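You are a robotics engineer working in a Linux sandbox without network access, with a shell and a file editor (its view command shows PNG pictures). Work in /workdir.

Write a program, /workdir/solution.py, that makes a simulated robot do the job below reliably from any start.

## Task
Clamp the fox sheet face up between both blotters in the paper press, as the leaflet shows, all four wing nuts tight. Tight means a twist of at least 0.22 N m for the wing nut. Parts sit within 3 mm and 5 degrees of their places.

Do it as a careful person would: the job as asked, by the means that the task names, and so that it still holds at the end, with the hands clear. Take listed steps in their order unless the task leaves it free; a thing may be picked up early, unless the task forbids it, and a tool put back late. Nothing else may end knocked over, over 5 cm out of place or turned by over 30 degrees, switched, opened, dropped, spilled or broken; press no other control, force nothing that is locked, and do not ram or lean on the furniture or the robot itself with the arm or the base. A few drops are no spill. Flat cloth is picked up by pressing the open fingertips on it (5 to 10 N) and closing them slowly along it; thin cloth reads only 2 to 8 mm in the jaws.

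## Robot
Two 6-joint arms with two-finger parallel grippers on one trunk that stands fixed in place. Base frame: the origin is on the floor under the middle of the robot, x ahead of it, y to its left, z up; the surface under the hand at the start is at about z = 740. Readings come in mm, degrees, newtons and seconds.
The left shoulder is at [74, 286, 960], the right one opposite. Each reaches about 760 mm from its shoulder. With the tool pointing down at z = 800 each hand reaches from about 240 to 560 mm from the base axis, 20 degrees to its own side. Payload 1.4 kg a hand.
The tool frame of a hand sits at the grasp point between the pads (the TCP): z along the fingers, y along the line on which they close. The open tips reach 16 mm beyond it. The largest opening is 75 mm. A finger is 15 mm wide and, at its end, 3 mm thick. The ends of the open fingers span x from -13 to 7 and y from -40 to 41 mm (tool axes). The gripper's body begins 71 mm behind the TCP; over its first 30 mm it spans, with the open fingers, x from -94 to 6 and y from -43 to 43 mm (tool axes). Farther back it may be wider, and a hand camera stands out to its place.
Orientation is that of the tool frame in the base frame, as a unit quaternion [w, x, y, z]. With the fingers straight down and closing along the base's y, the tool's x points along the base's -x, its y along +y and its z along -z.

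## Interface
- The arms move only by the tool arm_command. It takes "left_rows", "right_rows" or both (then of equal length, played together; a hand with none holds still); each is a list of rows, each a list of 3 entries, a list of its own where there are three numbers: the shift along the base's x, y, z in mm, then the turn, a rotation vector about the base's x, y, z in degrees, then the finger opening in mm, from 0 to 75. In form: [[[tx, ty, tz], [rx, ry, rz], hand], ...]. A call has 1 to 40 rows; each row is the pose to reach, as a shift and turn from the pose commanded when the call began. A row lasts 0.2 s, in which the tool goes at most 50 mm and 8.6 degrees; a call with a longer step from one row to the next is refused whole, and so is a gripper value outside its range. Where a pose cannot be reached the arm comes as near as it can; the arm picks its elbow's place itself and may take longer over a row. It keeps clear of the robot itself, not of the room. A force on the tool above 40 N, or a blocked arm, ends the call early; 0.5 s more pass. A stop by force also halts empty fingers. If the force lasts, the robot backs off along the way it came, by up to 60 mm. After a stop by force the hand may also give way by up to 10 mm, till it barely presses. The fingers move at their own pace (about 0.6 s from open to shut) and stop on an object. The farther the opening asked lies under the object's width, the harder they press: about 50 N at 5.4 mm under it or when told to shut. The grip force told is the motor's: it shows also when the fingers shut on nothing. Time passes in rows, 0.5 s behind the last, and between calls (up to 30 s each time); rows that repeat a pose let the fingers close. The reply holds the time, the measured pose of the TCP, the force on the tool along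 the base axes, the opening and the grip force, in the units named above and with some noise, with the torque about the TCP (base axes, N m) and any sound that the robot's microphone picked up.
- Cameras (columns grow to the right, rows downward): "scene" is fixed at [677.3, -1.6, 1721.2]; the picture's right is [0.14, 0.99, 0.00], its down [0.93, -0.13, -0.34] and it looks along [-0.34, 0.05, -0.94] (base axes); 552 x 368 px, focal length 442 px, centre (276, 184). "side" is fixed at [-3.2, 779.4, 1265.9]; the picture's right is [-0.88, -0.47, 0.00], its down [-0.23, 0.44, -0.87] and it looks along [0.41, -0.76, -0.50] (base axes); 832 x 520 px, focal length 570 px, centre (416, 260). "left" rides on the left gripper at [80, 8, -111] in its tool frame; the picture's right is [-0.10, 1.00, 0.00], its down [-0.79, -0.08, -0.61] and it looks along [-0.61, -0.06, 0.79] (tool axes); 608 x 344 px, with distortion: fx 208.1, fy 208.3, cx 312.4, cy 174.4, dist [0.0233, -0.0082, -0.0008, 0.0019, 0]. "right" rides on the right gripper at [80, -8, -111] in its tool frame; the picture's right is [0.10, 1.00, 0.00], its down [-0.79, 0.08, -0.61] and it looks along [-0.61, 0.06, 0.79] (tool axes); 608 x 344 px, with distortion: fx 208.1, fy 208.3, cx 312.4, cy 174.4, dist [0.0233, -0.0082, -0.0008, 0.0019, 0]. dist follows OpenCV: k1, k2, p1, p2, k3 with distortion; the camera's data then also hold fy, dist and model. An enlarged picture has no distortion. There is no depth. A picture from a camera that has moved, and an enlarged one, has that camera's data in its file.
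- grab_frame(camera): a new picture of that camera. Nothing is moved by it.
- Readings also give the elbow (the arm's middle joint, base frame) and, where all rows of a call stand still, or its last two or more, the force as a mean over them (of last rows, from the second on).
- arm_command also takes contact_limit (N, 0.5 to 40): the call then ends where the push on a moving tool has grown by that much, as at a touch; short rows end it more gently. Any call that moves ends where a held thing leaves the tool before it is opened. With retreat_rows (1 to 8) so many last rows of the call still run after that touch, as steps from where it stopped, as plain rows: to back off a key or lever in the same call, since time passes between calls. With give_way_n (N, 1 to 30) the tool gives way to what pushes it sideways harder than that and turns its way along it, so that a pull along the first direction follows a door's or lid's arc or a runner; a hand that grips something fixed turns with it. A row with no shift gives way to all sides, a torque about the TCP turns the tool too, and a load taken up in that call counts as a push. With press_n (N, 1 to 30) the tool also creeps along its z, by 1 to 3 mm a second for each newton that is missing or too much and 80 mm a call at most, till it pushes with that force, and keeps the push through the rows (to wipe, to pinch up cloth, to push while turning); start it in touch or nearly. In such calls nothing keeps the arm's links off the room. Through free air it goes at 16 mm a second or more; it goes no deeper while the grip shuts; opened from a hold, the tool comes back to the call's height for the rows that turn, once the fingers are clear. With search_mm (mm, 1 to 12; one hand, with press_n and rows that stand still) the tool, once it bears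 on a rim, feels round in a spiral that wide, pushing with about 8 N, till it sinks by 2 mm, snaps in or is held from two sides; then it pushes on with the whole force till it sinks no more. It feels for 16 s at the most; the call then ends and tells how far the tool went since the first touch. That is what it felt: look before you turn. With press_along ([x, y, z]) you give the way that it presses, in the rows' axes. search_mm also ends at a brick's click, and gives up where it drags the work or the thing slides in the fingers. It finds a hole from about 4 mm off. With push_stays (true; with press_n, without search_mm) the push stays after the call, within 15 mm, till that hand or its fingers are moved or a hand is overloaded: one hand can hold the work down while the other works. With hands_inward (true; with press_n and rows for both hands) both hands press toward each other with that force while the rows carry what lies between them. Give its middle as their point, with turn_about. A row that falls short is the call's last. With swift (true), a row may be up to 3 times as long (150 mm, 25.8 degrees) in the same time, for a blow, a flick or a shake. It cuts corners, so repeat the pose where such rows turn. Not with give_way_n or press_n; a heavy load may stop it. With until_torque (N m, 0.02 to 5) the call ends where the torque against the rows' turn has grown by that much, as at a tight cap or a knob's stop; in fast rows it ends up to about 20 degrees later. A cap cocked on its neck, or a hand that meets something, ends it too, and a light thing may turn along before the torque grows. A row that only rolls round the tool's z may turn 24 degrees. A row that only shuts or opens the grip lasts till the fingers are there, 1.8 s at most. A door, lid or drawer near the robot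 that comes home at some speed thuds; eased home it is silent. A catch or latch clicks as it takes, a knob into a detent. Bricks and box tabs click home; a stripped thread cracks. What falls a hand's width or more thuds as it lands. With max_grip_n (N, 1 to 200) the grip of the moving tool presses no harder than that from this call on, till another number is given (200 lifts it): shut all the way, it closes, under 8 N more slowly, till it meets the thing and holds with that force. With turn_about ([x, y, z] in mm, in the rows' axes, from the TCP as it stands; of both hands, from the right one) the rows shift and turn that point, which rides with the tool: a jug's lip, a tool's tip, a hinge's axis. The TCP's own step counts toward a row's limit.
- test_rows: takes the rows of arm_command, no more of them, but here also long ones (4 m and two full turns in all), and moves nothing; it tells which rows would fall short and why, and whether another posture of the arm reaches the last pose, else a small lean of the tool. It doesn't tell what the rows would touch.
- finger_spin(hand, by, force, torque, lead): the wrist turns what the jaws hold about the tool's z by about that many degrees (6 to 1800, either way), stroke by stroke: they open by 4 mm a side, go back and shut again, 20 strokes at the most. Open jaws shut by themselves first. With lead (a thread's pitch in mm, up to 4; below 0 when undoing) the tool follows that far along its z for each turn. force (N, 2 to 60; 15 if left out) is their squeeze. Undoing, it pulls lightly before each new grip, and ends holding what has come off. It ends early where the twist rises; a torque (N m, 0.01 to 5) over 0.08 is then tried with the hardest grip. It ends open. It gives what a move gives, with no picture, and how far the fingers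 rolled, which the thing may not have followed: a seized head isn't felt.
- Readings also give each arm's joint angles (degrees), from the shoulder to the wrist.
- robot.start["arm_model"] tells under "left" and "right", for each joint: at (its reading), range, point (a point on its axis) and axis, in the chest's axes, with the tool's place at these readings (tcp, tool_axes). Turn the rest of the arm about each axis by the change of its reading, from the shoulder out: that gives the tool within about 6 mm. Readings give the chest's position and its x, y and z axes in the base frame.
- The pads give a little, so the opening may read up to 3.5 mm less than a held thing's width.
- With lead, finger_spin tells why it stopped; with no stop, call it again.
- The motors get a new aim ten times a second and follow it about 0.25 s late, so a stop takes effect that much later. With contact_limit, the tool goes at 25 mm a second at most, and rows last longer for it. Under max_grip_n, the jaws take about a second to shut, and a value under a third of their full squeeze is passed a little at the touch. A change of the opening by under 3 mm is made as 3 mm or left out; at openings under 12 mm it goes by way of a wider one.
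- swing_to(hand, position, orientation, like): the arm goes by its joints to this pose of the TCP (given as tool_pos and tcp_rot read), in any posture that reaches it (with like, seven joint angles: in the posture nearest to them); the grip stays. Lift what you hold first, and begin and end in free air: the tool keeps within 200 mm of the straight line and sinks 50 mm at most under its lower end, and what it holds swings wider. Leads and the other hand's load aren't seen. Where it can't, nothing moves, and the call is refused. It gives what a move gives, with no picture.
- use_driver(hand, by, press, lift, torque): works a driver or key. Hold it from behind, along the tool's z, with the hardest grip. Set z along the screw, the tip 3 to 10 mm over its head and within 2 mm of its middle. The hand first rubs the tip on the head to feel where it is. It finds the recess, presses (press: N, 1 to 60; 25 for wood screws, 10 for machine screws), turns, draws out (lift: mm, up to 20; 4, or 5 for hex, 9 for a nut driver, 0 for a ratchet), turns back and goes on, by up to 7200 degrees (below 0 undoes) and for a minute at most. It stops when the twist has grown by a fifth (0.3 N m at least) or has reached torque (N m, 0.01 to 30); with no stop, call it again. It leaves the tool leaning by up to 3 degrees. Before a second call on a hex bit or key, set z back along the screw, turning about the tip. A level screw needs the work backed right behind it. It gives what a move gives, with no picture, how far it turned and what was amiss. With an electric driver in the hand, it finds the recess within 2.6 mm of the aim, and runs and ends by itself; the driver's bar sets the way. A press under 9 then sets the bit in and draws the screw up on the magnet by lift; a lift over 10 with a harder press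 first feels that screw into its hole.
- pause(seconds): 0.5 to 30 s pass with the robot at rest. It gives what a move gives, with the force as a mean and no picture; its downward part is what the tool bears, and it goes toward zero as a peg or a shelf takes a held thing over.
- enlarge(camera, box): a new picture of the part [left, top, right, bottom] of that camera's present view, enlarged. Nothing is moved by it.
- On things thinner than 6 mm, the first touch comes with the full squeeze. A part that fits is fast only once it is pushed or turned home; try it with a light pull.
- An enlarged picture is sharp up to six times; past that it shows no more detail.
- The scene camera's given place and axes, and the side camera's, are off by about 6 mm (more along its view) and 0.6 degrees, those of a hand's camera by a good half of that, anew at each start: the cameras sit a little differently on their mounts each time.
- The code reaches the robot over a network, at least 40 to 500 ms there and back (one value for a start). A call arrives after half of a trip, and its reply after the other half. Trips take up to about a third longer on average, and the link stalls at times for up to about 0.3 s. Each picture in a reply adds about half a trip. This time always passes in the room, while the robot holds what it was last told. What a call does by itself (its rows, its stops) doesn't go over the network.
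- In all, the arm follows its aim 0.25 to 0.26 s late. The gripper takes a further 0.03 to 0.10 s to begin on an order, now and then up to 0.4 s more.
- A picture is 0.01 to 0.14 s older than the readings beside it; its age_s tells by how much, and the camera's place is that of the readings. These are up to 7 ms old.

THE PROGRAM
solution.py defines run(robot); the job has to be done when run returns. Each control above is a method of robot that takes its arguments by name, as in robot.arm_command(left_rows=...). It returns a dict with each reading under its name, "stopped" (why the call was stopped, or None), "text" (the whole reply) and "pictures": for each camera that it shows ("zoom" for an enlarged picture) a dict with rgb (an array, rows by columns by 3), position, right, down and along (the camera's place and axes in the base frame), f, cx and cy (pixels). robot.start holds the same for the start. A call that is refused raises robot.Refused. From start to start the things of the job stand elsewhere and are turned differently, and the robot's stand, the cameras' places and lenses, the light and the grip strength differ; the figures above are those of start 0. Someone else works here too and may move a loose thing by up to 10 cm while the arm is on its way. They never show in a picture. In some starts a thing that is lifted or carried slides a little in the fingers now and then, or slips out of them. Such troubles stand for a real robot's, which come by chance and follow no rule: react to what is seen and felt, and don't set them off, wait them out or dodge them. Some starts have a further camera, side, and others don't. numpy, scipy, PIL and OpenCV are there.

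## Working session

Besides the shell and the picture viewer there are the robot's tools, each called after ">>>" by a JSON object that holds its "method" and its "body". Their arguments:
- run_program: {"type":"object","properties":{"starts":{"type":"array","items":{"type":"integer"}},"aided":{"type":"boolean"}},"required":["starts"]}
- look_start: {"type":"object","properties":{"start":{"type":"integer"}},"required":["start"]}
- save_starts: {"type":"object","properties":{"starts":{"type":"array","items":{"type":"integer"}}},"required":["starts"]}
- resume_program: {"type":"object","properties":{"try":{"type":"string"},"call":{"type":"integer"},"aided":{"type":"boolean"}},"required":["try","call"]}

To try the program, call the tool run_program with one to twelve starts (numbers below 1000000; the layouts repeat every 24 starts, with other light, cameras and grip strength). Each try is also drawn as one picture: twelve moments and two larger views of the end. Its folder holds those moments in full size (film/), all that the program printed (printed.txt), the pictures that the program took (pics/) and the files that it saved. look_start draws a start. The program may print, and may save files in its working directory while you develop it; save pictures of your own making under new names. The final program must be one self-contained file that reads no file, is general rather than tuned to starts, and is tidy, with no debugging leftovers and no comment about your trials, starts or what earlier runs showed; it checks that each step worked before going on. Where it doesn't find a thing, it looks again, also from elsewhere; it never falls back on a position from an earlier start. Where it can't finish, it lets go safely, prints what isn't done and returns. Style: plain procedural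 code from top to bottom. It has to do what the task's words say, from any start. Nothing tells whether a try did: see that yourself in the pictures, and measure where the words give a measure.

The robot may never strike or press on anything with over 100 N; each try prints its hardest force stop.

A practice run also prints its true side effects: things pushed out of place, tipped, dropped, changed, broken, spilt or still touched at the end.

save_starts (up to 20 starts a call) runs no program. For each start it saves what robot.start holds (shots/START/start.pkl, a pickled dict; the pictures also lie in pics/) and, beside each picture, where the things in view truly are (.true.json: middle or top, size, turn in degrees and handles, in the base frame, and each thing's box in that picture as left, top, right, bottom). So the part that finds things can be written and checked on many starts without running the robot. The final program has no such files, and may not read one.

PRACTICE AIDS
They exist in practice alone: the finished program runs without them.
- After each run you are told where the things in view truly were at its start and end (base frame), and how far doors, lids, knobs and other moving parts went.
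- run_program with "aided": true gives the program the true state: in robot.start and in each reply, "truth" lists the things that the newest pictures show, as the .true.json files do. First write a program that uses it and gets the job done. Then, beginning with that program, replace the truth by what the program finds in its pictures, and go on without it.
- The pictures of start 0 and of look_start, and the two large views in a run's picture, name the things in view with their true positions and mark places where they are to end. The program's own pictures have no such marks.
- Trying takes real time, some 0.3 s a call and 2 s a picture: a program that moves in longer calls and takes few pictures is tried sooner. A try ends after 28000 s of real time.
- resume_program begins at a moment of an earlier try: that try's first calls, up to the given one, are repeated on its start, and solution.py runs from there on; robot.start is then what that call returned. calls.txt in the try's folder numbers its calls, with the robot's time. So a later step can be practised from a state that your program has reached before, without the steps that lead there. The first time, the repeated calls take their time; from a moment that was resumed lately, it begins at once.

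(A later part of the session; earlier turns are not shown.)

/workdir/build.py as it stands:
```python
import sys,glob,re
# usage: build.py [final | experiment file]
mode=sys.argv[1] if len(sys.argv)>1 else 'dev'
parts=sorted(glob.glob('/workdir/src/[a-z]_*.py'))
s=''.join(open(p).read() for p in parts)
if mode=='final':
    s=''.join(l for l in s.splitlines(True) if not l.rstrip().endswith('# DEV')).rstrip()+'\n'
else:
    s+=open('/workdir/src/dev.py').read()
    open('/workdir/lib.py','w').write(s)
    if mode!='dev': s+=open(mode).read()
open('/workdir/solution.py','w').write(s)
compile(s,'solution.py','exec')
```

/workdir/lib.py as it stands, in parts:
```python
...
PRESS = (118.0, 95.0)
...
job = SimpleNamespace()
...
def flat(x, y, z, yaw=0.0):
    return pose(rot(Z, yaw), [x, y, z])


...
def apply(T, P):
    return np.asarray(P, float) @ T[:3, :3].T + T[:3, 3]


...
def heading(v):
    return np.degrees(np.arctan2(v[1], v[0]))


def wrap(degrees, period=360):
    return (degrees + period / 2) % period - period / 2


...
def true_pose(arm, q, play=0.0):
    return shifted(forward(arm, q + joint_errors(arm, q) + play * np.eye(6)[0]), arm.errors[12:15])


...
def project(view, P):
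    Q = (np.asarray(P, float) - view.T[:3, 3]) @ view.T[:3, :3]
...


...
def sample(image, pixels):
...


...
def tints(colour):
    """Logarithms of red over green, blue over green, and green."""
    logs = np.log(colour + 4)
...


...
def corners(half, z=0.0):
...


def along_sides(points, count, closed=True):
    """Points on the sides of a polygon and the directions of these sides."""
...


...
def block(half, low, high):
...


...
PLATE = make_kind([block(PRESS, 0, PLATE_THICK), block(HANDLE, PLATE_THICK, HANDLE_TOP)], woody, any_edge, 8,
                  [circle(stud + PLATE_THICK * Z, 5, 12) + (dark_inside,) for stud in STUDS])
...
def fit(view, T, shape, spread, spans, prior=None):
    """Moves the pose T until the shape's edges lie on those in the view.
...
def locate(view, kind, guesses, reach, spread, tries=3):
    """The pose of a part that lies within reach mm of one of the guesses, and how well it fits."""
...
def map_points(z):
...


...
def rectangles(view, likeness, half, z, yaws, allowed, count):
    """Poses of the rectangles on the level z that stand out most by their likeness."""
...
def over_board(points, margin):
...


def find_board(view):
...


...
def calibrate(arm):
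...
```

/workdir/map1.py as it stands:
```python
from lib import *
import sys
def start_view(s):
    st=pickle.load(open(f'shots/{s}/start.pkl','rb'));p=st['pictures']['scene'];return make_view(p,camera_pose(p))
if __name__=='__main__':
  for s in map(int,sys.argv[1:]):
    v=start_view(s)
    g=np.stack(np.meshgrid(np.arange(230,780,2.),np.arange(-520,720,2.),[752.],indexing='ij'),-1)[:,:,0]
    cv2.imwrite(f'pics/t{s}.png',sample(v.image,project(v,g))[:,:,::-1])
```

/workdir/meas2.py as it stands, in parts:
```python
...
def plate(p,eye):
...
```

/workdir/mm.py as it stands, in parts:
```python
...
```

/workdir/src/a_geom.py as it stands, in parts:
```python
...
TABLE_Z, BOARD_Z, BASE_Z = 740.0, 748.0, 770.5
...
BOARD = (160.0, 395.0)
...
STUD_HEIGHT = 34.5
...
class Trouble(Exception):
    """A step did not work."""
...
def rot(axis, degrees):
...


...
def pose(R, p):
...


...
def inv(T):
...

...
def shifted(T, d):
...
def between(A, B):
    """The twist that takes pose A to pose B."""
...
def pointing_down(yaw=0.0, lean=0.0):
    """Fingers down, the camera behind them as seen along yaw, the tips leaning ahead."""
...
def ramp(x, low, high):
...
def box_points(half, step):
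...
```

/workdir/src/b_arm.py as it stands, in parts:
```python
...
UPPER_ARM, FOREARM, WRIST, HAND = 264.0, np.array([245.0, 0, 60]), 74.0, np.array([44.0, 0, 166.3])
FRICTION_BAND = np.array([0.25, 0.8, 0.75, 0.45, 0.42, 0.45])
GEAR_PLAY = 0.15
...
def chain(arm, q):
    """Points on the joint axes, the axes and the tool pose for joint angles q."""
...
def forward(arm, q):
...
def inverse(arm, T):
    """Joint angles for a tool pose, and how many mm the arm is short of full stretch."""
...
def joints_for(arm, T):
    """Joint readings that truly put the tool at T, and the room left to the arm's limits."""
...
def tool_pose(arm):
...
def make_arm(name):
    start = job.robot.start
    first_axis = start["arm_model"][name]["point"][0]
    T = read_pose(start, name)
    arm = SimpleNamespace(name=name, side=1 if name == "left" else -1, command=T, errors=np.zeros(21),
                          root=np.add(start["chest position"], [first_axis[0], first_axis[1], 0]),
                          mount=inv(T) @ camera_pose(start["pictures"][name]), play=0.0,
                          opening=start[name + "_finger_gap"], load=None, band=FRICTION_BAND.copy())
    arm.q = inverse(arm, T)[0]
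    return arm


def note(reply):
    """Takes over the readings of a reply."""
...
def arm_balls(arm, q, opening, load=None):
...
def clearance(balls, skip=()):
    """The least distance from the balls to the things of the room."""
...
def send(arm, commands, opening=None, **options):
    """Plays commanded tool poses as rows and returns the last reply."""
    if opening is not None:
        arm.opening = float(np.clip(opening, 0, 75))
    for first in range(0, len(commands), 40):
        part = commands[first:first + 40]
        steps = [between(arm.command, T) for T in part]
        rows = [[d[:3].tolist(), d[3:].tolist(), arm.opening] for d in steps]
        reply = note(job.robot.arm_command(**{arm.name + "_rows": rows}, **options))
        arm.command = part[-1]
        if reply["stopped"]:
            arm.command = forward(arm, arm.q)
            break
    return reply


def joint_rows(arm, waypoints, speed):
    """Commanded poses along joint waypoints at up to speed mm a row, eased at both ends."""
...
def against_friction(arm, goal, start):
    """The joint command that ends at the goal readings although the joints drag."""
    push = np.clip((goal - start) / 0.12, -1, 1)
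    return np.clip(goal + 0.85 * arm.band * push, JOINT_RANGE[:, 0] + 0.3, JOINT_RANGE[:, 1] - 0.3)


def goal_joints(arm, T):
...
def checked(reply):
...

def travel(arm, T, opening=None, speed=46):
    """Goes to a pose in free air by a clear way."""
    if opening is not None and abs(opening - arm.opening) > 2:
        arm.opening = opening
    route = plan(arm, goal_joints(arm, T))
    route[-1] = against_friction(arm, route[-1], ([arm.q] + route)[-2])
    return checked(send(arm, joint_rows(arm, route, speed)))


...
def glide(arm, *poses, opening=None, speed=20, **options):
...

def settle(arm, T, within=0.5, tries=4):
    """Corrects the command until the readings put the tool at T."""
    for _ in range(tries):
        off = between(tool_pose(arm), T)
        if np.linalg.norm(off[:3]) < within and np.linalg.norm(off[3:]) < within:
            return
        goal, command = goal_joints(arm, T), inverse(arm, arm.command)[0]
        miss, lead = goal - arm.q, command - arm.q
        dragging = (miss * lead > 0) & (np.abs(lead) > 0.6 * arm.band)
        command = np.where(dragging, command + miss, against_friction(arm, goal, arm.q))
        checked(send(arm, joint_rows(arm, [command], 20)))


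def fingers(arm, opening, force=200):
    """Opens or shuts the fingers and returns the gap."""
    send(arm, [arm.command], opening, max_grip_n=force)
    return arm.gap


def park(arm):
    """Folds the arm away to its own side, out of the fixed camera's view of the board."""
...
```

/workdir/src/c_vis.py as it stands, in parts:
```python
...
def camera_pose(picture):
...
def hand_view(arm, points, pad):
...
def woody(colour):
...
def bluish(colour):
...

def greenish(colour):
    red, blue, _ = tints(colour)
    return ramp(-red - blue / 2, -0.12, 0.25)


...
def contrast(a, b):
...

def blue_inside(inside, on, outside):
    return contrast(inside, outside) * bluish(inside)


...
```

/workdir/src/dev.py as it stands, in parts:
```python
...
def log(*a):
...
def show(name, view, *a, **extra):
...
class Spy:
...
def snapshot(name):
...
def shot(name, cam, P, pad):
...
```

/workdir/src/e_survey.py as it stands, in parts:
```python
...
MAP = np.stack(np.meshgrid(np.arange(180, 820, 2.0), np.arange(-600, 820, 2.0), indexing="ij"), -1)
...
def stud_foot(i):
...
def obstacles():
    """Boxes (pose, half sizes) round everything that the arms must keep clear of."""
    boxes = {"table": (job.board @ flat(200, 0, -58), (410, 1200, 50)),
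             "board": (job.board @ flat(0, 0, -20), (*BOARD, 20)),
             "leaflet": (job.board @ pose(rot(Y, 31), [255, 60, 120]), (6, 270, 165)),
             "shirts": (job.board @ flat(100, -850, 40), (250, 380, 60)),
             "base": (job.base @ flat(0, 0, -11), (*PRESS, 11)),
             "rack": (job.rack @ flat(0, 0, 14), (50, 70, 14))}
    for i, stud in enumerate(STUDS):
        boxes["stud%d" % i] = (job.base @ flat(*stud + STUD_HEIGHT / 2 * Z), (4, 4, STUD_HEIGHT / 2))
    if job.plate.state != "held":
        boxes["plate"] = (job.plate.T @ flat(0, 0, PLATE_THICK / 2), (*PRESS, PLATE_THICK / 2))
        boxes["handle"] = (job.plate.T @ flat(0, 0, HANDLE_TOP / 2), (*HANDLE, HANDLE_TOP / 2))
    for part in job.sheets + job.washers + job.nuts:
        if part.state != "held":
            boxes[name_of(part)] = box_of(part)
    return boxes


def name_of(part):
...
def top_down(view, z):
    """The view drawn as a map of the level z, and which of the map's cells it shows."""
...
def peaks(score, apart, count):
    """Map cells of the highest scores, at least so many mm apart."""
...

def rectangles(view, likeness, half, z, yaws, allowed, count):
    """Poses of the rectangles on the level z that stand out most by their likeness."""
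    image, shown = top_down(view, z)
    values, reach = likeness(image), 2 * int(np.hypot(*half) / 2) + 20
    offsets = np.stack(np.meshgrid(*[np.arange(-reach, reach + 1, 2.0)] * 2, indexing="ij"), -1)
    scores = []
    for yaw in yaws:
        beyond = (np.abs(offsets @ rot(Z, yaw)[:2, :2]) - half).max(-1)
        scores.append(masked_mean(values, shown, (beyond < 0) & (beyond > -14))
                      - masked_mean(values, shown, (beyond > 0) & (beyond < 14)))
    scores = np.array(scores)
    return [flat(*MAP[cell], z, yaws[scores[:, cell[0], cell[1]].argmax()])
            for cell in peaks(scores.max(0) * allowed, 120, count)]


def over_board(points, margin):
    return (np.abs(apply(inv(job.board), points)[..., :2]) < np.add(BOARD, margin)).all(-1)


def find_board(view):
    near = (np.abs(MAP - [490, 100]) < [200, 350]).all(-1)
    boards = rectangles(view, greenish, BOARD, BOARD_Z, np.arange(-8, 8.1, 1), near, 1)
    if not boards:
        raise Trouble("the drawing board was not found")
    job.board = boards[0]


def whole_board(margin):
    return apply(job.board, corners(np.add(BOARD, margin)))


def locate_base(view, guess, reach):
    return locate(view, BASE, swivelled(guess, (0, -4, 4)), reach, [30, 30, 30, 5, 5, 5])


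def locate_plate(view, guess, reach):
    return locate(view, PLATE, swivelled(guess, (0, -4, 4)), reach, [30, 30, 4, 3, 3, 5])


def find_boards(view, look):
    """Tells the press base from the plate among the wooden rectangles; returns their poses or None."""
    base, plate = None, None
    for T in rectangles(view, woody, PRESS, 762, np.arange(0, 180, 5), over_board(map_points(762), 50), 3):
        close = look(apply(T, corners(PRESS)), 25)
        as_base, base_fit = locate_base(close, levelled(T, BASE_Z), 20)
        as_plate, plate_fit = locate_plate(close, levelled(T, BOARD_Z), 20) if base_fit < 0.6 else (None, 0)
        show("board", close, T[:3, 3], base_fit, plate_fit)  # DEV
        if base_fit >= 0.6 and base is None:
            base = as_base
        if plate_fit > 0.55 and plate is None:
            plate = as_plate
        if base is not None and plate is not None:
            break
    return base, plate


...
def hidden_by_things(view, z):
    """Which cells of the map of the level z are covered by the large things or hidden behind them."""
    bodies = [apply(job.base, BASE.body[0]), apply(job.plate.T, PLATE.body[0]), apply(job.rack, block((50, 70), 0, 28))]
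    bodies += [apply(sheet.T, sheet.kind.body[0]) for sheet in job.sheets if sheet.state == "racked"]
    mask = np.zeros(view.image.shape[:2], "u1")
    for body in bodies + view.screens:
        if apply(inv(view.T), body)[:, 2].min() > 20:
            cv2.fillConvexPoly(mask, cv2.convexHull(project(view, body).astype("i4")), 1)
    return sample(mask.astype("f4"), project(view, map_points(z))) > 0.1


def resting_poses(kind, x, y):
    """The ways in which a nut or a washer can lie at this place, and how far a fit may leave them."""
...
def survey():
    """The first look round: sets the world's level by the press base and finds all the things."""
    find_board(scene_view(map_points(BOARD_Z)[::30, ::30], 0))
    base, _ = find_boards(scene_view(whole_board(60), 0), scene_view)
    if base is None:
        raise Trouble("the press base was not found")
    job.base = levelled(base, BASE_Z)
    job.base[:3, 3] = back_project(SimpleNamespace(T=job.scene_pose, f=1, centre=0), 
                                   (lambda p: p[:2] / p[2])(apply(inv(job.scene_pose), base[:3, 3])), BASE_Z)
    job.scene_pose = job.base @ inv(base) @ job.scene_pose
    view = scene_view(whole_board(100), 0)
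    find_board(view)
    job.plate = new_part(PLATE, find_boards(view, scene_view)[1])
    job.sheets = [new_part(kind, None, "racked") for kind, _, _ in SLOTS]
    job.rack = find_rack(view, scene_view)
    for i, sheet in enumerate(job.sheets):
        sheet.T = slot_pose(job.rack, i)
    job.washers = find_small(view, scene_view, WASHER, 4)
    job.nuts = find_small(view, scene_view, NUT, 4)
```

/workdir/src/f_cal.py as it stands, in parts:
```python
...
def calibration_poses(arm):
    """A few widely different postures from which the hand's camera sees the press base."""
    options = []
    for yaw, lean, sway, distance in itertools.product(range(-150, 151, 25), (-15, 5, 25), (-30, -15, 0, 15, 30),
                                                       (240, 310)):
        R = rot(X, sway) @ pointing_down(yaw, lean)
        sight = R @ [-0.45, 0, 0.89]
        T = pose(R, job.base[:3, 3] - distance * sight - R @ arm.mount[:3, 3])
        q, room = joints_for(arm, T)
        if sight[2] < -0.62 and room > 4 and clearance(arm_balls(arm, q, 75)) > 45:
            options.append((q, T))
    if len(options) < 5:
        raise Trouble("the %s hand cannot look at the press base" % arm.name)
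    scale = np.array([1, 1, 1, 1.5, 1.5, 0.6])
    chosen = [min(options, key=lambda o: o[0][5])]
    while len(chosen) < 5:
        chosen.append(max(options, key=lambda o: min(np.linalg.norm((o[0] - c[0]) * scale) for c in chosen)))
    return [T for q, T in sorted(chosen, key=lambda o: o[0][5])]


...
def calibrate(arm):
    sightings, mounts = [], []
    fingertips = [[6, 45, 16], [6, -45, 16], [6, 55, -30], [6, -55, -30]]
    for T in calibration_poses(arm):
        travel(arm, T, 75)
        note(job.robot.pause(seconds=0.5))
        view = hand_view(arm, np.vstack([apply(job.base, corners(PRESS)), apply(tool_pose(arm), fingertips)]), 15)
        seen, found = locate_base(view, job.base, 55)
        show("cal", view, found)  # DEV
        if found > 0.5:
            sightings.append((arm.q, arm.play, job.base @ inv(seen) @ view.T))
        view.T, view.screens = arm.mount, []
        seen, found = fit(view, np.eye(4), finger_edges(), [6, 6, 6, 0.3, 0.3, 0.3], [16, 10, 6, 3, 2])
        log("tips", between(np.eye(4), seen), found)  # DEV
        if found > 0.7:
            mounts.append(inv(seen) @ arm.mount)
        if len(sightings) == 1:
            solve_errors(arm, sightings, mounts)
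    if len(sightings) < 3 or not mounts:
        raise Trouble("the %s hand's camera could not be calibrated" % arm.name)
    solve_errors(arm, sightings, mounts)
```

```bash
cd /workdir && wc -l src/*.py; sed -i 's/opening=start\[name + "_finger_gap"\]/opening=75.0/' src/b_arm.py; for s in 1 3 11; do cut -c1-150 runs/010_start$s/log.txt; done; python3 mm.py 4 0.55 runs/010_start1/dbg/*.jpg runs/010_start3/dbg/*.jpg
```

```text
  123 src/a_geom.py
  307 src/b_arm.py
  137 src/c_vis.py
  193 src/d_shapes.py
   52 src/dev.py
  220 src/e_survey.py
   71 src/f_cal.py
 1103 total
[6 #5] 001_board [510. 198. 762.] 1.00 0
[6 #6] 002_board [ 296. -236.  762.] 0.01 0.29
[6 #7] 003_board [526. 406. 762.] 0.27 0.18
[6 #9] 004_board [510. 198. 762.] 1.00 0
[6 #10] 005_board [ 296. -236.  762.] 0.01 0.31
[6 #11] 006_board [526. 406. 762.] 0.27 0.34
[6 #12] 007_rack [532.27 -68.42 747.73] -0.38 0.82
[6 #5] 001_board [588. 422. 762.] 0.00 0.96
[6 #6] 002_board [554. 164. 762.] 1.00 0
[6 #8] 003_board [588. 420. 762.] 0.00 0.97
[6 #9] 004_board [554. 164. 762.] 1.00 0
[6 #10] 005_rack [ 586.07 -104.48  747.29] 0.81 0.85
[6 #11] 006_small [368. 284.] 1.43 [368.34 284.26 749.49] 38.40 0.81
[6 #12] 007_small [ 652. -134.] 1.32 [ 636.54 -124.9   751.96] 0.30 0.29
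[6 #13] 008_small [648. -84.] 1.06 [643.79 -73.04 752.  ] 0.28 0.23
[6 #14] 009_small [526. 548.] 0.95 [527.94 551.8  749.73] 3.10 1.00
[6 #15] 010_small [ 526. -136.] 0.88 [ 519.51 -119.55  751.96] 0.14 0.29
[6 #16] 011_small [374. 530.] 0.84 [376.05 534.01 749.71] 5.92 1.00
[6 #17] 012_small [528. -94.] 0.66 [519.38 -86.19 752.  ] 0.32 0.23
[6 #18] 013_small [374. 198.] 0.61 [375.87 198.91 752.19] 7.13 0.80
[6 #19] 014_small [ 440. -130.] 0.67 [ 448.57 -124.15  755.49] 92.98 0.97
[6 #20] 015_small [436. -74.] 0.65 [425.6  -69.97 755.56] 86.54 0.89
[6 #21] 016_small [424.   2.] 0.62 [422.83   1.99 747.73] 0.32 0.92
[6 #22] 017_small [ 424. -186.] 0.59 [ 424.35 -183.84  747.74] 2.79 0.96
[6 #23] world off [  5.   -13.04   0.     0.     0.    -0.6 ]
[6 #23] CMP press plate [-0.05 -1.    0.62] tilt 0.22 0 yaw -0.39
[6 #23] CMP spacer washer [ 0.94 -0.2  -2.29] tilt 5.92 0 yaw -0.28
[6 #23] CMP spacer washer [ 0.25 -0.28  0.19] tilt 7.13 0 yaw 39.46
[6 #23] CMP spacer washer [ 0.61  0.14 -0.51] tilt 38.40 40 yaw -23.62
[6 #23] CMP spacer washer [ 1.01 -0.   -2.27] tilt 3.10 0 yaw -9.97
[6 #23] CMP wing nut [0.19 0.28 0.03] tilt 0.32 0 yaw -0.04
[6 #23] CMP wing nut [-0.19  0.76  0.18] tilt 86.54 90 yaw -0.45
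[6 #23] CMP wing nut [ 1.18  0.95 -1.04] tilt 92.98 90 yaw 0.64
[6 #23] CMP wing nut [0.09 0.83 0.03] tilt 2.79 0 yaw -1.03
[8 #5] 001_board [452. -14. 762.] 1.00 0
[8 #6] 002_board [466. 342. 762.] 0.00 0.90
[8 #8] 003_board [452. -12. 762.] 1.00 0
[8 #9] 004_board [464. 342. 762.] 0.00 0.91
[8 #10] 005_rack [ 478.12 -269.79  745.76] 0.30 0.62
[8 #11] 006_small [268.  94.] 1.39 [267.29  93.17 749.45] 34.74 0.99
[8 #12] 007_small [270.  36.] 1.35 [268.19  35.25 749.51] 40.63 0.92
[8 #13] 008_small [ 550. -254.] 0.57 [ 559.15 -246.64  751.99] 0.12 0.19
[8 #14] 009_small [334. 138.] 0.51 [333.65 137.77 752.22] 1.20 0.74
[8 #15] 010_small [492. 160.] 0.49 [490.96 159.17 752.19] 1.77 0.67
[8 #16] 011_small [ 314. -306.] 0.58 [ 324.37 -302.17  755.6 ] 89.09 0.85
[8 #17] 012_small [ 320. -174.] 0.37 [ 320.57 -172.18  747.7 ] 1.24 0.93
[8 #18] 013_small [ 322. -358.] 0.34 [ 321.82 -357.2   747.63] 3.23 0.97
[8 #19] 014_small [ 320. -234.] 0.32 [ 321.06 -233.93  747.73] 1.19 0.97
[8 #20] world off [ 5.65 12.21  0.    0.    0.   -0.13]
[8 #20] CMP press plate [-0.81  0.4  -1.04] tilt 1.49 0 yaw 0.11
[8 #20] CMP spacer washer [-0.35  0.26  0.22] tilt 1.20 0 yaw -20.15
[8 #20] CMP spacer washer [-0.04 -0.11 -0.49] tilt 40.63 42 yaw 38.19
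[8 #20] CMP spacer washer [0.01 0.3  0.19] tilt 1.77 0 yaw 25.85
[8 #20] CMP spacer washer [ 0.19 -0.18 -0.55] tilt 34.74 38 yaw 32.51
[8 #20] CMP wing nut [0.06 0.43 0.  ] tilt 1.24 0 yaw 0.17
[8 #20] CMP wing nut [0.   0.68 0.03] tilt 1.19 0 yaw 0.99
[8 #20] CMP wing nut [ 0.12  0.78 -0.24] tilt 89.09 90 yaw 0.23
[8 #20] CMP wing nut [ 0.11  1.18 -0.08] tilt 3.23 0 yaw 0.72
```

View /workdir/pics/m.png

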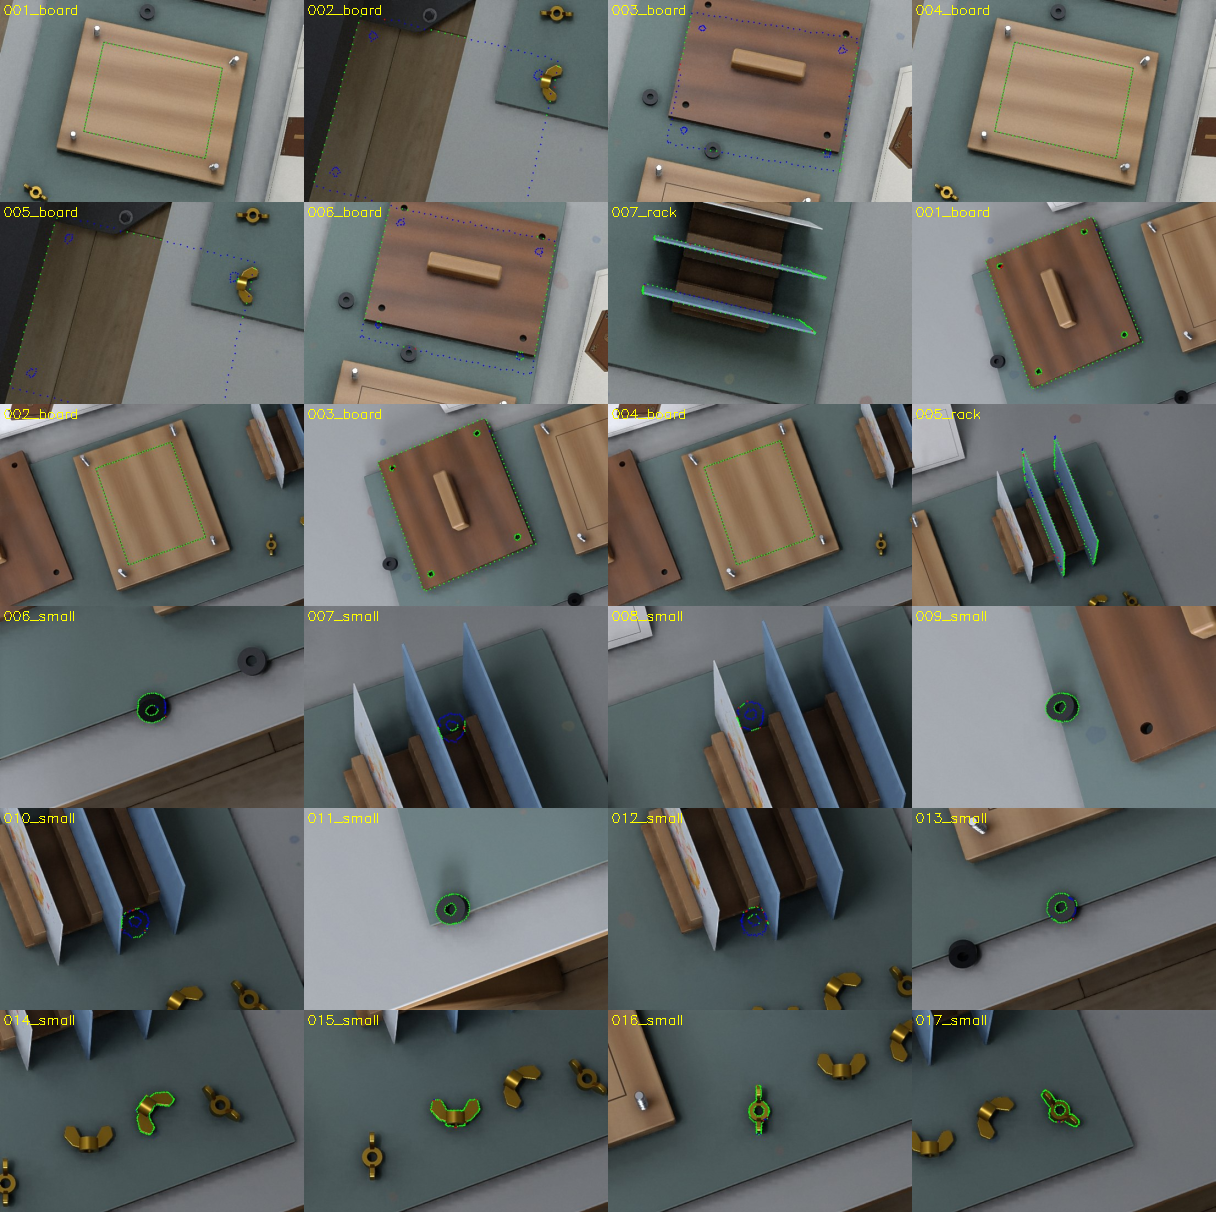

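```bash
cd /workdir && cat > t_cand.py <<'EOF'
from lib import *
import lib,json,sys
from map1 import start_view
def tr(s):
    T={}
    for c in ['scene','side','left','right']:
        try: t=json.load(open(f'shots/{s}/pics/000_{c}.true.json'))['things']
        except: continue
        for x in t: T[(x['name'],tuple(x['centre']))]=x
    return list(T.values())
if __name__=='__main__':
  ims=[]
  for s in range(40):
    v=start_view(s);t=tr(s);g=lambda n:[x for x in t if x['name']==n]
    find_board(v);f=g('fox sheet')[0]['centre']
    o='%d board %s %.0f'%(s,(job.board[:2,3]-[f[0]-45,f[1]+211]).round(),heading(job.board[:3,0]))
    R=rectangles(v,woody,PRESS,762,np.arange(0,180,5),over_board(map_points(762),50),3)
    for n in ('press base','press plate'):
        d=[np.linalg.norm(T[:2,3]-g(n)[0]['centre'][:2]) for T in R];i=int(np.argmin(d))
        o+=' | %d d%.0f a%.0f'%(i,d[i],wrap(heading(R[i][:3,0])-g(n)[0]['yaw']-90,180))
    c=g('press plate')[0];P=apply(flat(*c['centre'][:2],760,c['yaw']+90),[[x,y,0] for x in (-80,0,80) for y in (-70,-50,50,70)])
    col=sample(v.image,project(v,P));r,b,l=tints(col);o+='  plate r %.2f..%.2f r-b %.2f..%.2f'%(*np.percentile(r,[20,80]),*np.percentile(r-b,[20,80]))
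    P=apply(job.board,[[x,y,0] for x in (-140,140) for y in range(-380,380,20)]);r,b,l=tints(sample(v.image,project(v,P)));o+=' board r %.2f b %.2f'%(np.median(r),np.median(b))
    print(o)
EOF
python3 build.py; python3 t_cand.py
```

```text
0 board [  0. -16.] 1 | 1 d14 a2 | 0 d15 a3  plate r 0.22..0.26 r-b 0.31..0.39 board r -0.14 b -0.02
1 board [   2. -238.] 0 | 0 d3 a0 | 2 d49 a0  plate r 0.22..0.29 r-b 0.34..0.49 board r -0.15 b -0.01
2 board [-6. -8.] 0 | 1 d8 a0 | 0 d8 a0  plate r 0.22..0.28 r-b 0.32..0.44 board r -0.17 b 0.01
3 board [-4. 14.] 0 | 1 d15 a0 | 0 d14 a1  plate r 0.30..0.35 r-b 0.52..0.61 board r -0.16 b 0.01
4 board [ -10. -224.] 0 | 0 d17 a0 | 0 d246 a7  plate r 0.23..0.26 r-b 0.36..0.42 board r -0.13 b 0.01
5 board [ 0. 10.] 0 | 1 d9 a1 | 0 d7 a1  plate r 0.32..0.38 r-b 0.53..0.67 board r -0.10 b -0.04
6 board [ -14. -238.] 0 | 0 d14 a0 | 1 d53 a0  plate r 0.25..0.31 r-b 0.37..0.52 board r -0.14 b 0.02
7 board [-12.  10.] 0 | 1 d17 a0 | 0 d16 a0  plate r 0.31..0.34 r-b 0.58..0.64 board r -0.11 b -0.06
8 board [  -2. -242.] 0 | 0 d6 a0 | 1 d53 a0  plate r 0.26..0.31 r-b 0.41..0.54 board r -0.09 b -0.04
9 board [-2. -6.] 0 | 1 d9 a0 | 0 d5 a0  plate r 0.24..0.28 r-b 0.34..0.41 board r -0.11 b 0.00
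10 board [ 2. 12.] 0 | 1 d13 a0 | 0 d10 a2  plate r 0.24..0.31 r-b 0.39..0.56 board r -0.14 b 0.01
11 board [ -6. -12.] 0 | 0 d15 a0 | 1 d14 a2  plate r 0.16..0.19 r-b 0.18..0.23 board r -0.15 b 0.05
12 board [  2. -12.] 0 | 1 d9 a0 | 0 d11 a-0  plate r 0.28..0.34 r-b 0.43..0.57 board r -0.07 b -0.05
13 board [-4.  4.] 0 | 1 d7 a0 | 0 d8 a0  plate r 0.19..0.22 r-b 0.32..0.37 board r -0.13 b -0.03
14 board [10.  4.] 0 | 1 d10 a0 | 0 d11 a2  plate r 0.23..0.26 r-b 0.34..0.43 board r -0.17 b -0.00
15 board [-2. 10.] 0 | 0 d4 a0 | 1 d7 a0  plate r 0.17..0.23 r-b 0.23..0.35 board r -0.16 b 0.01
16 board [ 0. -4.] 0 | 1 d2 a0 | 0 d6 a2  plate r 0.34..0.37 r-b 0.47..0.57 board r -0.08 b 0.02
17 board [-4. 12.] 0 | 0 d8 a0 | 1 d6 a0  plate r 0.17..0.20 r-b 0.25..0.30 board r -0.15 b 0.01
18 board [-2.  2.] 0 | 1 d3 a0 | 0 d7 a0  plate r 0.25..0.30 r-b 0.41..0.54 board r -0.14 b 0.00
19 board [   0. -272.] 0 | 0 d4 a0 | 1 d73 a-2  plate r 0.24..0.29 r-b 0.31..0.41 board r -0.04 b 0.06
20 board [-10.   0.] 0 | 1 d8 a-1 | 0 d13 a2  plate r 0.26..0.32 r-b 0.40..0.55 board r -0.15 b 0.01
21 board [-10.   8.] 0 | 0 d13 a0 | 1 d13 a-2  plate r 0.17..0.20 r-b 0.26..0.32 board r -0.19 b -0.00
22 board [ 2. -2.] 0 | 1 d4 a1 | 0 d1 a0  plate r 0.20..0.22 r-b 0.29..0.36 board r -0.12 b -0.02
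23 board [0. 6.] 0 | 1 d7 a0 | 0 d5 a0  plate r 0.30..0.34 r-b 0.48..0.61 board r -0.14 b 0.01
24 board [-10. -10.] 0 | 1 d13 a2 | 0 d13 a-2  plate r 0.26..0.28 r-b 0.37..0.40 board r -0.10 b -0.02
25 board [-6. 12.] 0 | 1 d14 a0 | 0 d11 a0  plate r 0.23..0.26 r-b 0.35..0.40 board r -0.11 b -0.02
26 board [ 8. -6.] 0 | 1 d12 a0 | 0 d8 a0  plate r 0.31..0.32 r-b 0.47..0.52 board r -0.12 b 0.01
27 board [ -4. -12.] 0 | 0 d12 a0 | 1 d14 a1  plate r 0.21..0.28 r-b 0.36..0.48 board r -0.16 b 0.01
28 board [ 6. 10.] 0 | 1 d11 a0 | 0 d9 a2  plate r 0.21..0.25 r-b 0.33..0.39 board r -0.12 b -0.01
29 board [0. 6.] 0 | 0 d3 a1 | 1 d3 a1  plate r -0.01..0.30 r-b -0.01..0.51 board r -0.16 b 0.04
30 board [   4. -236.] 0 | 0 d3 a0 | 0 d257 a0  plate r 0.16..0.21 r-b 0.19..0.27 board r -0.15 b 0.06
31 board [   2. -226.] 0 | 0 d9 a0 | 2 d37 a0  plate r 0.23..0.29 r-b 0.41..0.54 board r -0.08 b -0.01
32 board [ -6. -14.] 0 | 1 d13 a0 | 0 d16 a0  plate r 0.26..0.29 r-b 0.43..0.53 board r -0.17 b 0.02
33 board [  16. -246.] 0 | 0 d21 a0 | 1 d139 a-5  plate r 0.30..0.34 r-b 0.54..0.66 board r -0.04 b -0.00
34 board [-10.   8.] 0 | 1 d11 a0 | 0 d13 a2  plate r 0.28..0.41 r-b 0.45..0.73 board r -0.11 b -0.02
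35 board [ 0. -8.] 0 | 1 d7 a0 | 0 d7 a2  plate r 0.20..0.26 r-b 0.35..0.49 board r -0.18 b -0.01
36 board [ 14. -80.] 0 | 0 d18 a0 | 1 d16 a-0  plate r 0.35..0.40 r-b 0.58..0.72 board r -0.08 b -0.06
37 board [-8. 10.] 0 | 1 d11 a0 | 0 d17 a0  plate r 0.13..0.16 r-b 0.20..0.30 board r -0.21 b 0.02
38 board [  -6. -172.] 0 | 0 d8 a0 | 1 d71 a2  plate r 0.34..0.39 r-b 0.56..0.71 board r -0.10 b -0.03
39 board [   8. -234.] 0 | 0 d8 a0 | 1 d45 a0  plate r 0.28..0.35 r-b 0.44..0.61 board r -0.15 b 0.03
```

```bash
cd /workdir && python3 - <<'EOF'
s=open('src/e_survey.py').read()
a=s.index('def rectangles');b=s.index('def over_board')
s=s[:a]+'''def rectangles(evidence, half, z, yaws, allowed, count):
    """Poses of the rectangles that best match a map of evidence for (1) and against (-1) them."""
    reach = 2 * int(np.hypot(*half) / 2) + 20
    offsets = np.stack(np.meshgrid(*[np.arange(-reach, reach + 1, 2.0)] * 2, indexing="ij"), -1)
    scores = []
    for yaw in yaws:
        beyond = (np.abs(offsets @ rot(Z, yaw)[:2, :2]) - half).max(-1)
        kernel = np.where(beyond < 0, 1, -1.0 * (beyond < 18)).astype("f4")
        scores.append(cv2.filter2D(evidence.astype("f4"), -1, kernel, borderType=cv2.BORDER_CONSTANT))
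    scores = np.array(scores)
    return [flat(*MAP[cell], z, yaws[scores[:, cell[0], cell[1]].argmax()])
            for cell in peaks(scores.max(0) * allowed, 150, count)]


'''+s[b:]
a=s.index('def find_board(');b=s.index('def whole_board')
s=s[:a]+'''def find_board(view):
    image, shown = top_down(view, BOARD_Z)
    bare = shown & (woody(image) < 0.2) & (bluish(image) < 0.2) & (image[..., 1] > 30)
    near = (np.abs(MAP - [490, 100]) < [200, 350]).all(-1)
    table, board = np.percentile(greenness(image)[bare & near], [15, 85])
    evidence = (2 * ramp(greenness(image), table, board) - 1) * bare
    boards = rectangles(evidence, BOARD, BOARD_Z, np.arange(-8, 8.1, 1), near, 1)
    if not boards:
        raise Trouble("the drawing board was not found")
    job.board = boards[0]


def wooden_rectangles(view):
    image, shown = top_down(view, 762)
    evidence = (2 * woody(image) - 1) * shown * (apply(inv(job.board), map_points(762))[..., 0] > -BOARD[0] - 25)
    return rectangles(evidence, PRESS, 762, np.arange(0, 180, 5), over_board(map_points(762), 60), 3)


'''+s[b:]
s=s.replace("rectangles(view, woody, PRESS, 762, np.arange(0, 180, 5), over_board(map_points(762), 50), 3)","wooden_rectangles(view)")
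s=s.replace('''apply(job.plate.T, PLATE.body[0]), apply(job.rack, block((50, 70), 0, 28))]''','''apply(job.plate.T, PLATE.body[0]), apply(job.rack, block((70, 70), 0, 28))]''')
open('src/e_survey.py','w').write(s)
s=open('src/c_vis.py').read()
s=s.replace('''def greenish(colour):
    red, blue, _ = tints(colour)
    return ramp(-red - blue / 2, -0.12, 0.25)''','''def greenness(colour):
    red, blue, _ = tints(colour)
    return -red - blue / 2''')
open('src/c_vis.py','w').write(s)
s=open('t_cand.py').read()
s=s.replace("rectangles(v,woody,PRESS,762,np.arange(0,180,5),over_board(map_points(762),50),3)","wooden_rectangles(v)")
a=s.index("    c=g('press plate')");s=s[:a]+"    print(o,end=' ;; ' if s%2==0 else '\\n')\n"
open('t_cand.py','w').write(s)
EOF
python3 build.py; python3 t_cand.py
```

```text
0 board [ -2. -16.] 1 | 1 d14 a2 | 0 d15 a3 ;; 1 board [ 0. -4.] 0 | 1 d4 a0 | 0 d6 a0
2 board [ -6. -10.] 0 | 1 d7 a0 | 0 d6 a0 ;; 3 board [-6. 14.] 0 | 1 d15 a0 | 0 d14 a1
4 board [-10.  14.] 0 | 0 d16 a0 | 1 d17 a2 ;; 5 board [0. 8.] 0 | 1 d10 a1 | 0 d7 a1
6 board [-16.  -2.] 0 | 1 d16 a0 | 0 d20 a0 ;; 7 board [-14.  10.] 0 | 1 d16 a0 | 0 d16 a0
8 board [ -2. -10.] 0 | 1 d8 a0 | 0 d9 a0 ;; 9 board [-2. -6.] 0 | 1 d9 a0 | 0 d5 a0
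10 board [ 2. 12.] 1 | 1 d13 a0 | 0 d10 a2 ;; 11 board [ -4. -14.] 0 | 0 d15 a0 | 1 d14 a2
12 board [  2. -14.] 0 | 1 d12 a0 | 0 d11 a-0 ;; 13 board [-4.  4.] 1 | 1 d6 a0 | 0 d8 a0
14 board [10.  2.] 0 | 1 d10 a0 | 0 d11 a2 ;; 15 board [-4.  2.] 0 | 0 d4 a0 | 1 d7 a0
16 board [ 0. -4.] 0 | 1 d106 a85 | 0 d6 a2 ;; 17 board [-4.  6.] 0 | 0 d8 a0 | 1 d6 a0
18 board [-4.  2.] 1 | 1 d4 a0 | 0 d7 a0 ;; 19 board [2. 0.] -1 | 1 d4 a0 | 0 d4 a-2
20 board [-12.   0.] 0 | 1 d6 a-1 | 0 d13 a2 ;; 21 board [-12.   6.] 1 | 0 d12 a0 | 1 d14 a-2
22 board [ 2. -2.] 1 | 1 d3 a1 | 0 d1 a0 ;; 23 board [0. 6.] 0 | 1 d106 a-85 | 0 d5 a0
24 board [ -8. -12.] 0 | 1 d13 a2 | 0 d13 a-2 ;; 25 board [-6. 12.] 0 | 1 d14 a0 | 0 d11 a0
26 board [ 6. -8.] 0 | 1 d13 a0 | 0 d8 a0 ;; 27 board [ -4. -12.] 0 | 1 d12 a0 | 0 d14 a1
28 board [8. 8.] 0 | 1 d13 a0 | 0 d9 a2 ;; 29 board [0. 4.] 0 | 0 d4 a1 | 1 d4 a1
30 board [4. 0.] 0 | 0 d4 a0 | 1 d3 a0 ;; 31 board [ 2. 10.] 0 | 1 d8 a0 | 0 d8 a0
32 board [ -8. -14.] 0 | 1 d12 a0 | 0 d16 a0 ;; 33 board [14. -6.] 1 | 1 d23 a0 | 0 d11 a0
34 board [-12.   6.] 0 | 1 d11 a0 | 0 d13 a2 ;; 35 board [ 0. -8.] 0 | 1 d8 a0 | 0 d7 a2
36 board [14.  4.] 0 | 0 d10 a0 | 1 d16 a-0 ;; 37 board [-10.  10.] 1 | 1 d12 a0 | 0 d14 a0
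38 board [-6.  0.] -1 | 0 d12 a0 | 1 d6 a2 ;; 39 board [6. 2.] 1 | 1 d6 a0 | 0 d3 a0
```

```bash
cd /workdir && python3 - <<'EOF'
s=open('src/b_arm.py').read()
s=s.replace("FRICTION_BAND = np.array([0.25, 0.8, 0.75, 0.45, 0.42, 0.45])","FRICTION_BAND = np.array([0.19, 0.7, 0.45, 0.35, 0.34, 0.34])")
s=s.replace("load=None, band=FRICTION_BAND.copy())","held=None, hold=None, load=None, sag=np.zeros(6), adrift=False)")
s=s.replace("np.clip(goal + 0.85 * arm.band * push,","np.clip(goal + arm.sag + FRICTION_BAND * push,")
s=s.replace("""            arm.command = forward(arm, arm.q)
""","""            arm.command, arm.adrift = forward(arm, arm.q), True
""")
a=s.index('def settle');b=s.index('def fingers')
s=s[:a]+'''def settle(arm, T, within=0.8, tries=6):
    """Corrects the command until the readings put the tool at T; the wrist takes up the last bit."""
    for _ in range(tries):
        off = between(tool_pose(arm), T)
        aside, close = np.hypot(*off[:2]), abs(off[2]) < 1 + within and np.linalg.norm(off[3:]) < 1.4
        if close and aside < within:
            return
        goal = goal_joints(arm, T)
        if close and aside < 3:
            points, axes, here = chain(arm, arm.q + arm.errors[:6])
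            levers = np.radians(np.cross(axes, here[:3, 3] - points))[3:5, :2]
            goal = arm.q + np.r_[0, 0, 0, np.linalg.solve(levers @ levers.T + 0.3 * np.eye(2), levers @ off[:2]), 0]
        moving = np.abs(goal - arm.q) > 0.05
        command = np.where(moving, against_friction(arm, goal, arm.q), inverse(arm, arm.command)[0])
        checked(send(arm, joint_rows(arm, [command], 20)))
        arm.sag += 0.5 * (goal - arm.q) * moving
    log("settle gave up", between(tool_pose(arm), T))  # DEV


'''+s[b:]
s=s.replace('''def travel(arm, T, opening=None, speed=46):
    """Goes to a pose in free air by a clear way."""
''','''def regain(arm):
    """After a stopped call the commanded pose is not known exactly; this sets it anew, in free air."""
    if arm.adrift:
        T = forward(arm, arm.q)
        x, y, z, w = Rotation.from_matrix(T[:3, :3]).as_quat()
        note(job.robot.swing_to(hand=arm.name, position=T[:3, 3].tolist(), orientation=[w, x, y, z]))
        arm.command, arm.adrift = T, False


def travel(arm, T, opening=None, speed=46):
    """Goes to a pose in free air by a clear way."""
    regain(arm)
''')
open('src/b_arm.py','w').write(s)

s=open('src/e_survey.py').read()
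s=s.replace('''    job.board = boards[0]
''','''    rim = [along_sides(corners(BOARD), 40) + (green_inside,)]
    job.board = fit(view, boards[0], rim, [10, 10, 0.01, 0.01, 0.01, 2], [6, 4, 2])[0]
''')
a=s.index("    job.base[:3, 3] = back_project");b=s.index("    job.scene_pose = job.base @ inv(base)")
s=s[:a]+s[b:]
s=s.replace('''    boxes = {"table"''','''    if not job.nuts and not job.washers:
        return {"unknown": (flat(750, 0, 750), (500, 1200, 130))}
    boxes = {"table"''')
open('src/e_survey.py','w').write(s)
s=open('src/c_vis.py').read()
s=s.replace('''def blue_inside(''','''def green_inside(inside, on, outside):
    return contrast(inside, outside) * ramp(greenness(inside) - greenness(outside), 0, 0.08) * (1 - woody(outside))


def blue_inside(''')
open('src/c_vis.py','w').write(s)
EOF
cat > src/g_grip.py <<'EOF'
# ---------------------------------------------------------------- taking and holding

TIP_CORNERS = np.array([[6.0, 0, 17], [-5.5, 0, 17]])
# Widths of the parts where they are gripped, and the opening with which the fingers come.
HUB, WINGS, WASHER_WIDTH = (16, 30), (39.5, 54), (22, 36)


def tips_round(point, R, level):
    """The tool pose with the very ends of the fingers round the point and down on the level."""
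    T = pose(R, point - R @ [0.3 + 4 * -R[2, 0], 0, 13])
    return shifted(T, (level - apply(T, TIP_CORNERS)[:, 2].min()) * Z)


def can_reach(arm, T, opening, skip, load=None, lift=45):
    """Whether the hand fits at T, and above it, with the fingers' ends allowed on the surface."""
    q, room = joints_for(arm, T)
    if room < 1 or joints_for(arm, shifted(T, lift * Z))[1] < 0:
        return False
    balls = arm_balls(arm, q, opening, load)
    ends = np.linalg.norm(balls[:, :3] - apply(T, 17 * Z), axis=1) < opening / 2 + 22
    floors = ("table", "board", "base", "plate")
    return (clearance(balls[~ends], skip) > 5 and clearance(balls[ends], tuple(skip) + floors) > 1.5
            and clearance(balls[ends] + [0, 0, 6, 0], skip) > 1.5)


def look_at(arm, part, spread, reach=18, guesses=None):
    """Finds a loose part anew with the hand's camera."""
    view = hand_view(arm, apply(part.T, np.vstack(part.kind.body)), reach + 4)
    T, found = locate(view, part.kind, guesses or [part.T], reach, spread)
    show("look", view, between(part.T, T), found)  # DEV
    if found < 0.5:
        raise Trouble("a part is not where it was seen")
    part.T = T


def rise(arm, height, speed=15):
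    return glide(arm, shifted(tool_pose(arm), height * Z), speed=speed)


def bear_down(arm, T, depth=5):
    """Goes straight to T and asks for so many mm more, so that the soft arm rests lightly there."""
    return checked(glide(arm, T, shifted(T, -depth * Z), speed=7))


def take_hold(arm, part, width, slack=3.5):
    """Shuts the fingers on a part and notes how it lies in the hand."""
    gap = fingers(arm, 0)
    log("gap", gap, width)  # DEV
    if not width - slack - 1 < gap < width + 1.5:
        raise Trouble("the fingers did not close on the part as they should")
    arm.held, arm.hold, part.state = part, inv(tool_pose(arm)) @ part.T, "held"
    carry(arm, arm.hold)


def carry(arm, hold):
    half = arm.held.kind.half
    step = max(8, half.max() / 4)
    points = box_points(np.maximum(half - 3, 0), step) + arm.held.kind.middle
    arm.hold, arm.load = hold, np.c_[apply(hold, points), np.full(len(points), 3.0)]


def let_go(arm, opening, state="loose"):
    fingers(arm, opening)
    if arm.held:
        arm.held.T, arm.held.state = tool_pose(arm) @ arm.hold, state
    arm.held = arm.hold = arm.load = None


def check_hold(arm, view=None):
    """Measures how the small part in the hand lies now."""
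    part, tool = arm.held, tool_pose(arm)
    view = view or hand_view(arm, apply(tool @ arm.hold, np.vstack(part.kind.body)), 10)
    own = SimpleNamespace(**{**vars(view), "T": inv(tool) @ view.T,
                             "screens": [apply(inv(tool), body) for body in view.screens]})
    rule = edge_of_held(part.kind)
    hold, found = locate(own, rule, [arm.hold], 6, [4, 1, 2, 2, 8, 5])
    show("hold", own, hold[:3, 3], between(arm.hold, hold), found)  # DEV
    if found < 0.4:
        raise Trouble("the part is no longer in the hand as it was")
    carry(arm, hold)


def edge_of_held(kind):
    return kind


def pick_small(arm, part, grasp, size):
    """Picks up a nut or a washer; grasp(pose of the part) gives the tool pose to take it with."""
    width, opening = size
    spread = resting_poses(part.kind, *part.T[:2, 3])[1]
    travel(arm, shifted(grasp(part.T), 42 * Z), opening)
    look_at(arm, part, spread)
    above = shifted(grasp(part.T), (part.kind.half[2] * 2 + 4) * Z)
    checked(glide(arm, above))
    settle(arm, above, 1.5)
    look_at(arm, part, spread, 6)
    T = grasp(part.T)
    bear_down(arm, T)
    log("down", between(T, tool_pose(arm)), arm.force)  # DEV
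    take_hold(arm, part, width)
    checked(rise(arm, 30))
    check_hold(arm)


EOF
cat > exp4.py <<'EOF'
def begin(robot):
    job.robot=Spy(robot)
    job.arms=[make_arm('left'),make_arm('right')];note(robot.start)
    job.scene_pose=camera_pose(robot.start['pictures']['scene'])
    job.nuts=job.washers=[]
    for a in job.arms: park(a)
    survey()
    for a in job.arms[::-1]:
        calibrate(a)
        if a.name=='right': park(a)
    snapshot('cal')
def run(robot):
    begin(robot);L,R=job.arms
    nut=max(job.nuts,key=lambda n:n.T[1,3])
    for flip in (0,180):
        grasp=lambda T:tips_round(apply(T,4*Z),pointing_down(heading(T[:3,0])+flip,0),T[2,3])
        if can_reach(L,grasp(nut.T),30,[name_of(nut)]): break
    else: log('no grasp');return
    pick_small(L,nut,grasp,HUB)
    i=int(np.argmin([np.linalg.norm(stud_foot(i)-L.root) for i in range(4)]));tip=stud_foot(i)+STUD_HEIGHT*Z
    yaw=heading(tip-L.root)+100
    T=flat(*tip,0)@inv(pose(pointing_down(yaw).T,L.hold[:3,3]))
    travel(L,shifted(T,28*Z));settle(L,shifted(T,28*Z))
    shot('stud',L,[tip,tip-35*Z,tip+45*Z],10)
    snapshot('hover')
EOF
python3 build.py exp4.py
```

```text
(no output)
```

>>> {"method": "run_program", "body": {"starts": [12]}}

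```text
start 12: the program crashed; ended at 26 s after 30 calls; force stops 0; side effects: none; picture: runs/011_start12/film.png
truly, at the start (base frame, mm): press base middle [458.0, 200.0, 776.0], turned -90.0 degrees; blotter middle [483.0, -58.0, 815.0], turned 90.0 degrees; fox sheet middle [483.0, -11.0, 805.0], turned -90.0 degrees; blotter middle [483.0, -108.0, 815.0], turned 90.0 degrees; press plate middle [478.0, 549.0, 767.0], turned 30.0 degrees; spacer washer middle [532.0, 332.0, 752.0], turned -164.0 degrees; spacer washer middle [422.0, 333.0, 752.0], turned 34.0 degrees; spacer washer middle [311.0, 481.0, 752.0], turned 90.0 degrees; spacer washer middle [282.0, 570.0, 752.0], turned -98.0 degrees; wing nut middle [326.0, 40.0, 758.0], turned 160.0 degrees; wing nut middle [326.0, -22.0, 758.0], turned 175.0 degrees; wing nut middle [326.0, -84.0, 758.0], turned -170.0 degrees; wing nut middle [333.0, -152.0, 756.0], turned 136.0 degrees; press drawing board middle [438.0, 200.0, 744.0], turned -90.0 degrees; sheet holder middle [483.0, -60.0, 762.0], turned -90.0 degrees; leaflet middle [740.0, 233.0, 873.0], turned -89.0 degrees
truly, at the end (base frame, mm): press base middle [458.0, 200.0, 776.0], turned -90.0 degrees; blotter middle [483.0, -58.0, 815.0], turned 90.0 degrees; fox sheet middle [483.0, -11.0, 805.0], turned -90.0 degrees; blotter middle [483.0, -108.0, 815.0], turned 90.0 degrees; press plate middle [478.0, 549.0, 767.0], turned 30.0 degrees; spacer washer middle [532.0, 332.0, 752.0], turned -164.0 degrees; spacer washer middle [422.0, 333.0, 752.0], turned 34.0 degrees; spacer washer middle [311.0, 481.0, 752.0], turned 90.0 degrees; spacer washer middle [282.0, 570.0, 752.0], turned -98.0 degrees; wing nut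 middle [326.0, 40.0, 758.0], turned 160.0 degrees; wing nut middle [326.0, -22.0, 758.0], turned 175.0 degrees; wing nut middle [326.0, -84.0, 758.0], turned -170.0 degrees; wing nut middle [333.0, -152.0, 756.0], turned 136.0 degrees; press drawing board middle [438.0, 200.0, 744.0], turned -90.0 degrees; sheet holder middle [483.0, -60.0, 762.0], turned -90.0 degrees; leaflet middle [740.0, 233.0, 873.0], turned -89.0 degrees
Traceback (most recent call last):
  File "solution.py", line 1250, in run
    begin(robot);L,R=job.arms
    ~~~~~^^^^^^^
  File "solution.py", line 1246, in begin
    calibrate(a)
    ~~~~~~~~~^^^
  File "solution.py", line 1063, in calibrate
    travel(arm, T, 75)
    ~~~~~~^^^^^^^^^^^^
  File "solution.py", line 392, in travel
    route = plan(arm, goal_joints(arm, T))
                      ~~~~~~~~~~~^^^^^^^^
  File "solution.py", line 367, in goal_joints
    raise Trouble("out of the %s arm's reach" % arm.name)
<run_path>.Trouble: out of the right arm's reach
```

```bash
cd /workdir && python3 - <<'EOF'
s=open('src/f_cal.py').read()
s=s.replace("return [T for q, T in sorted(chosen, key=lambda o: o[0][5])]","return sorted(chosen, key=lambda o: o[0][5])")
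s=s.replace('''    for T in calibration_poses(arm):
        travel(arm, T, 75)''','''    for q, T in calibration_poses(arm):
        travel(arm, T if joints_for(arm, T)[1] > 0 else true_pose(arm, q), 75)''')
open('src/f_cal.py','w').write(s)
EOF
python3 build.py exp4.py
```

```text
(no output)
```

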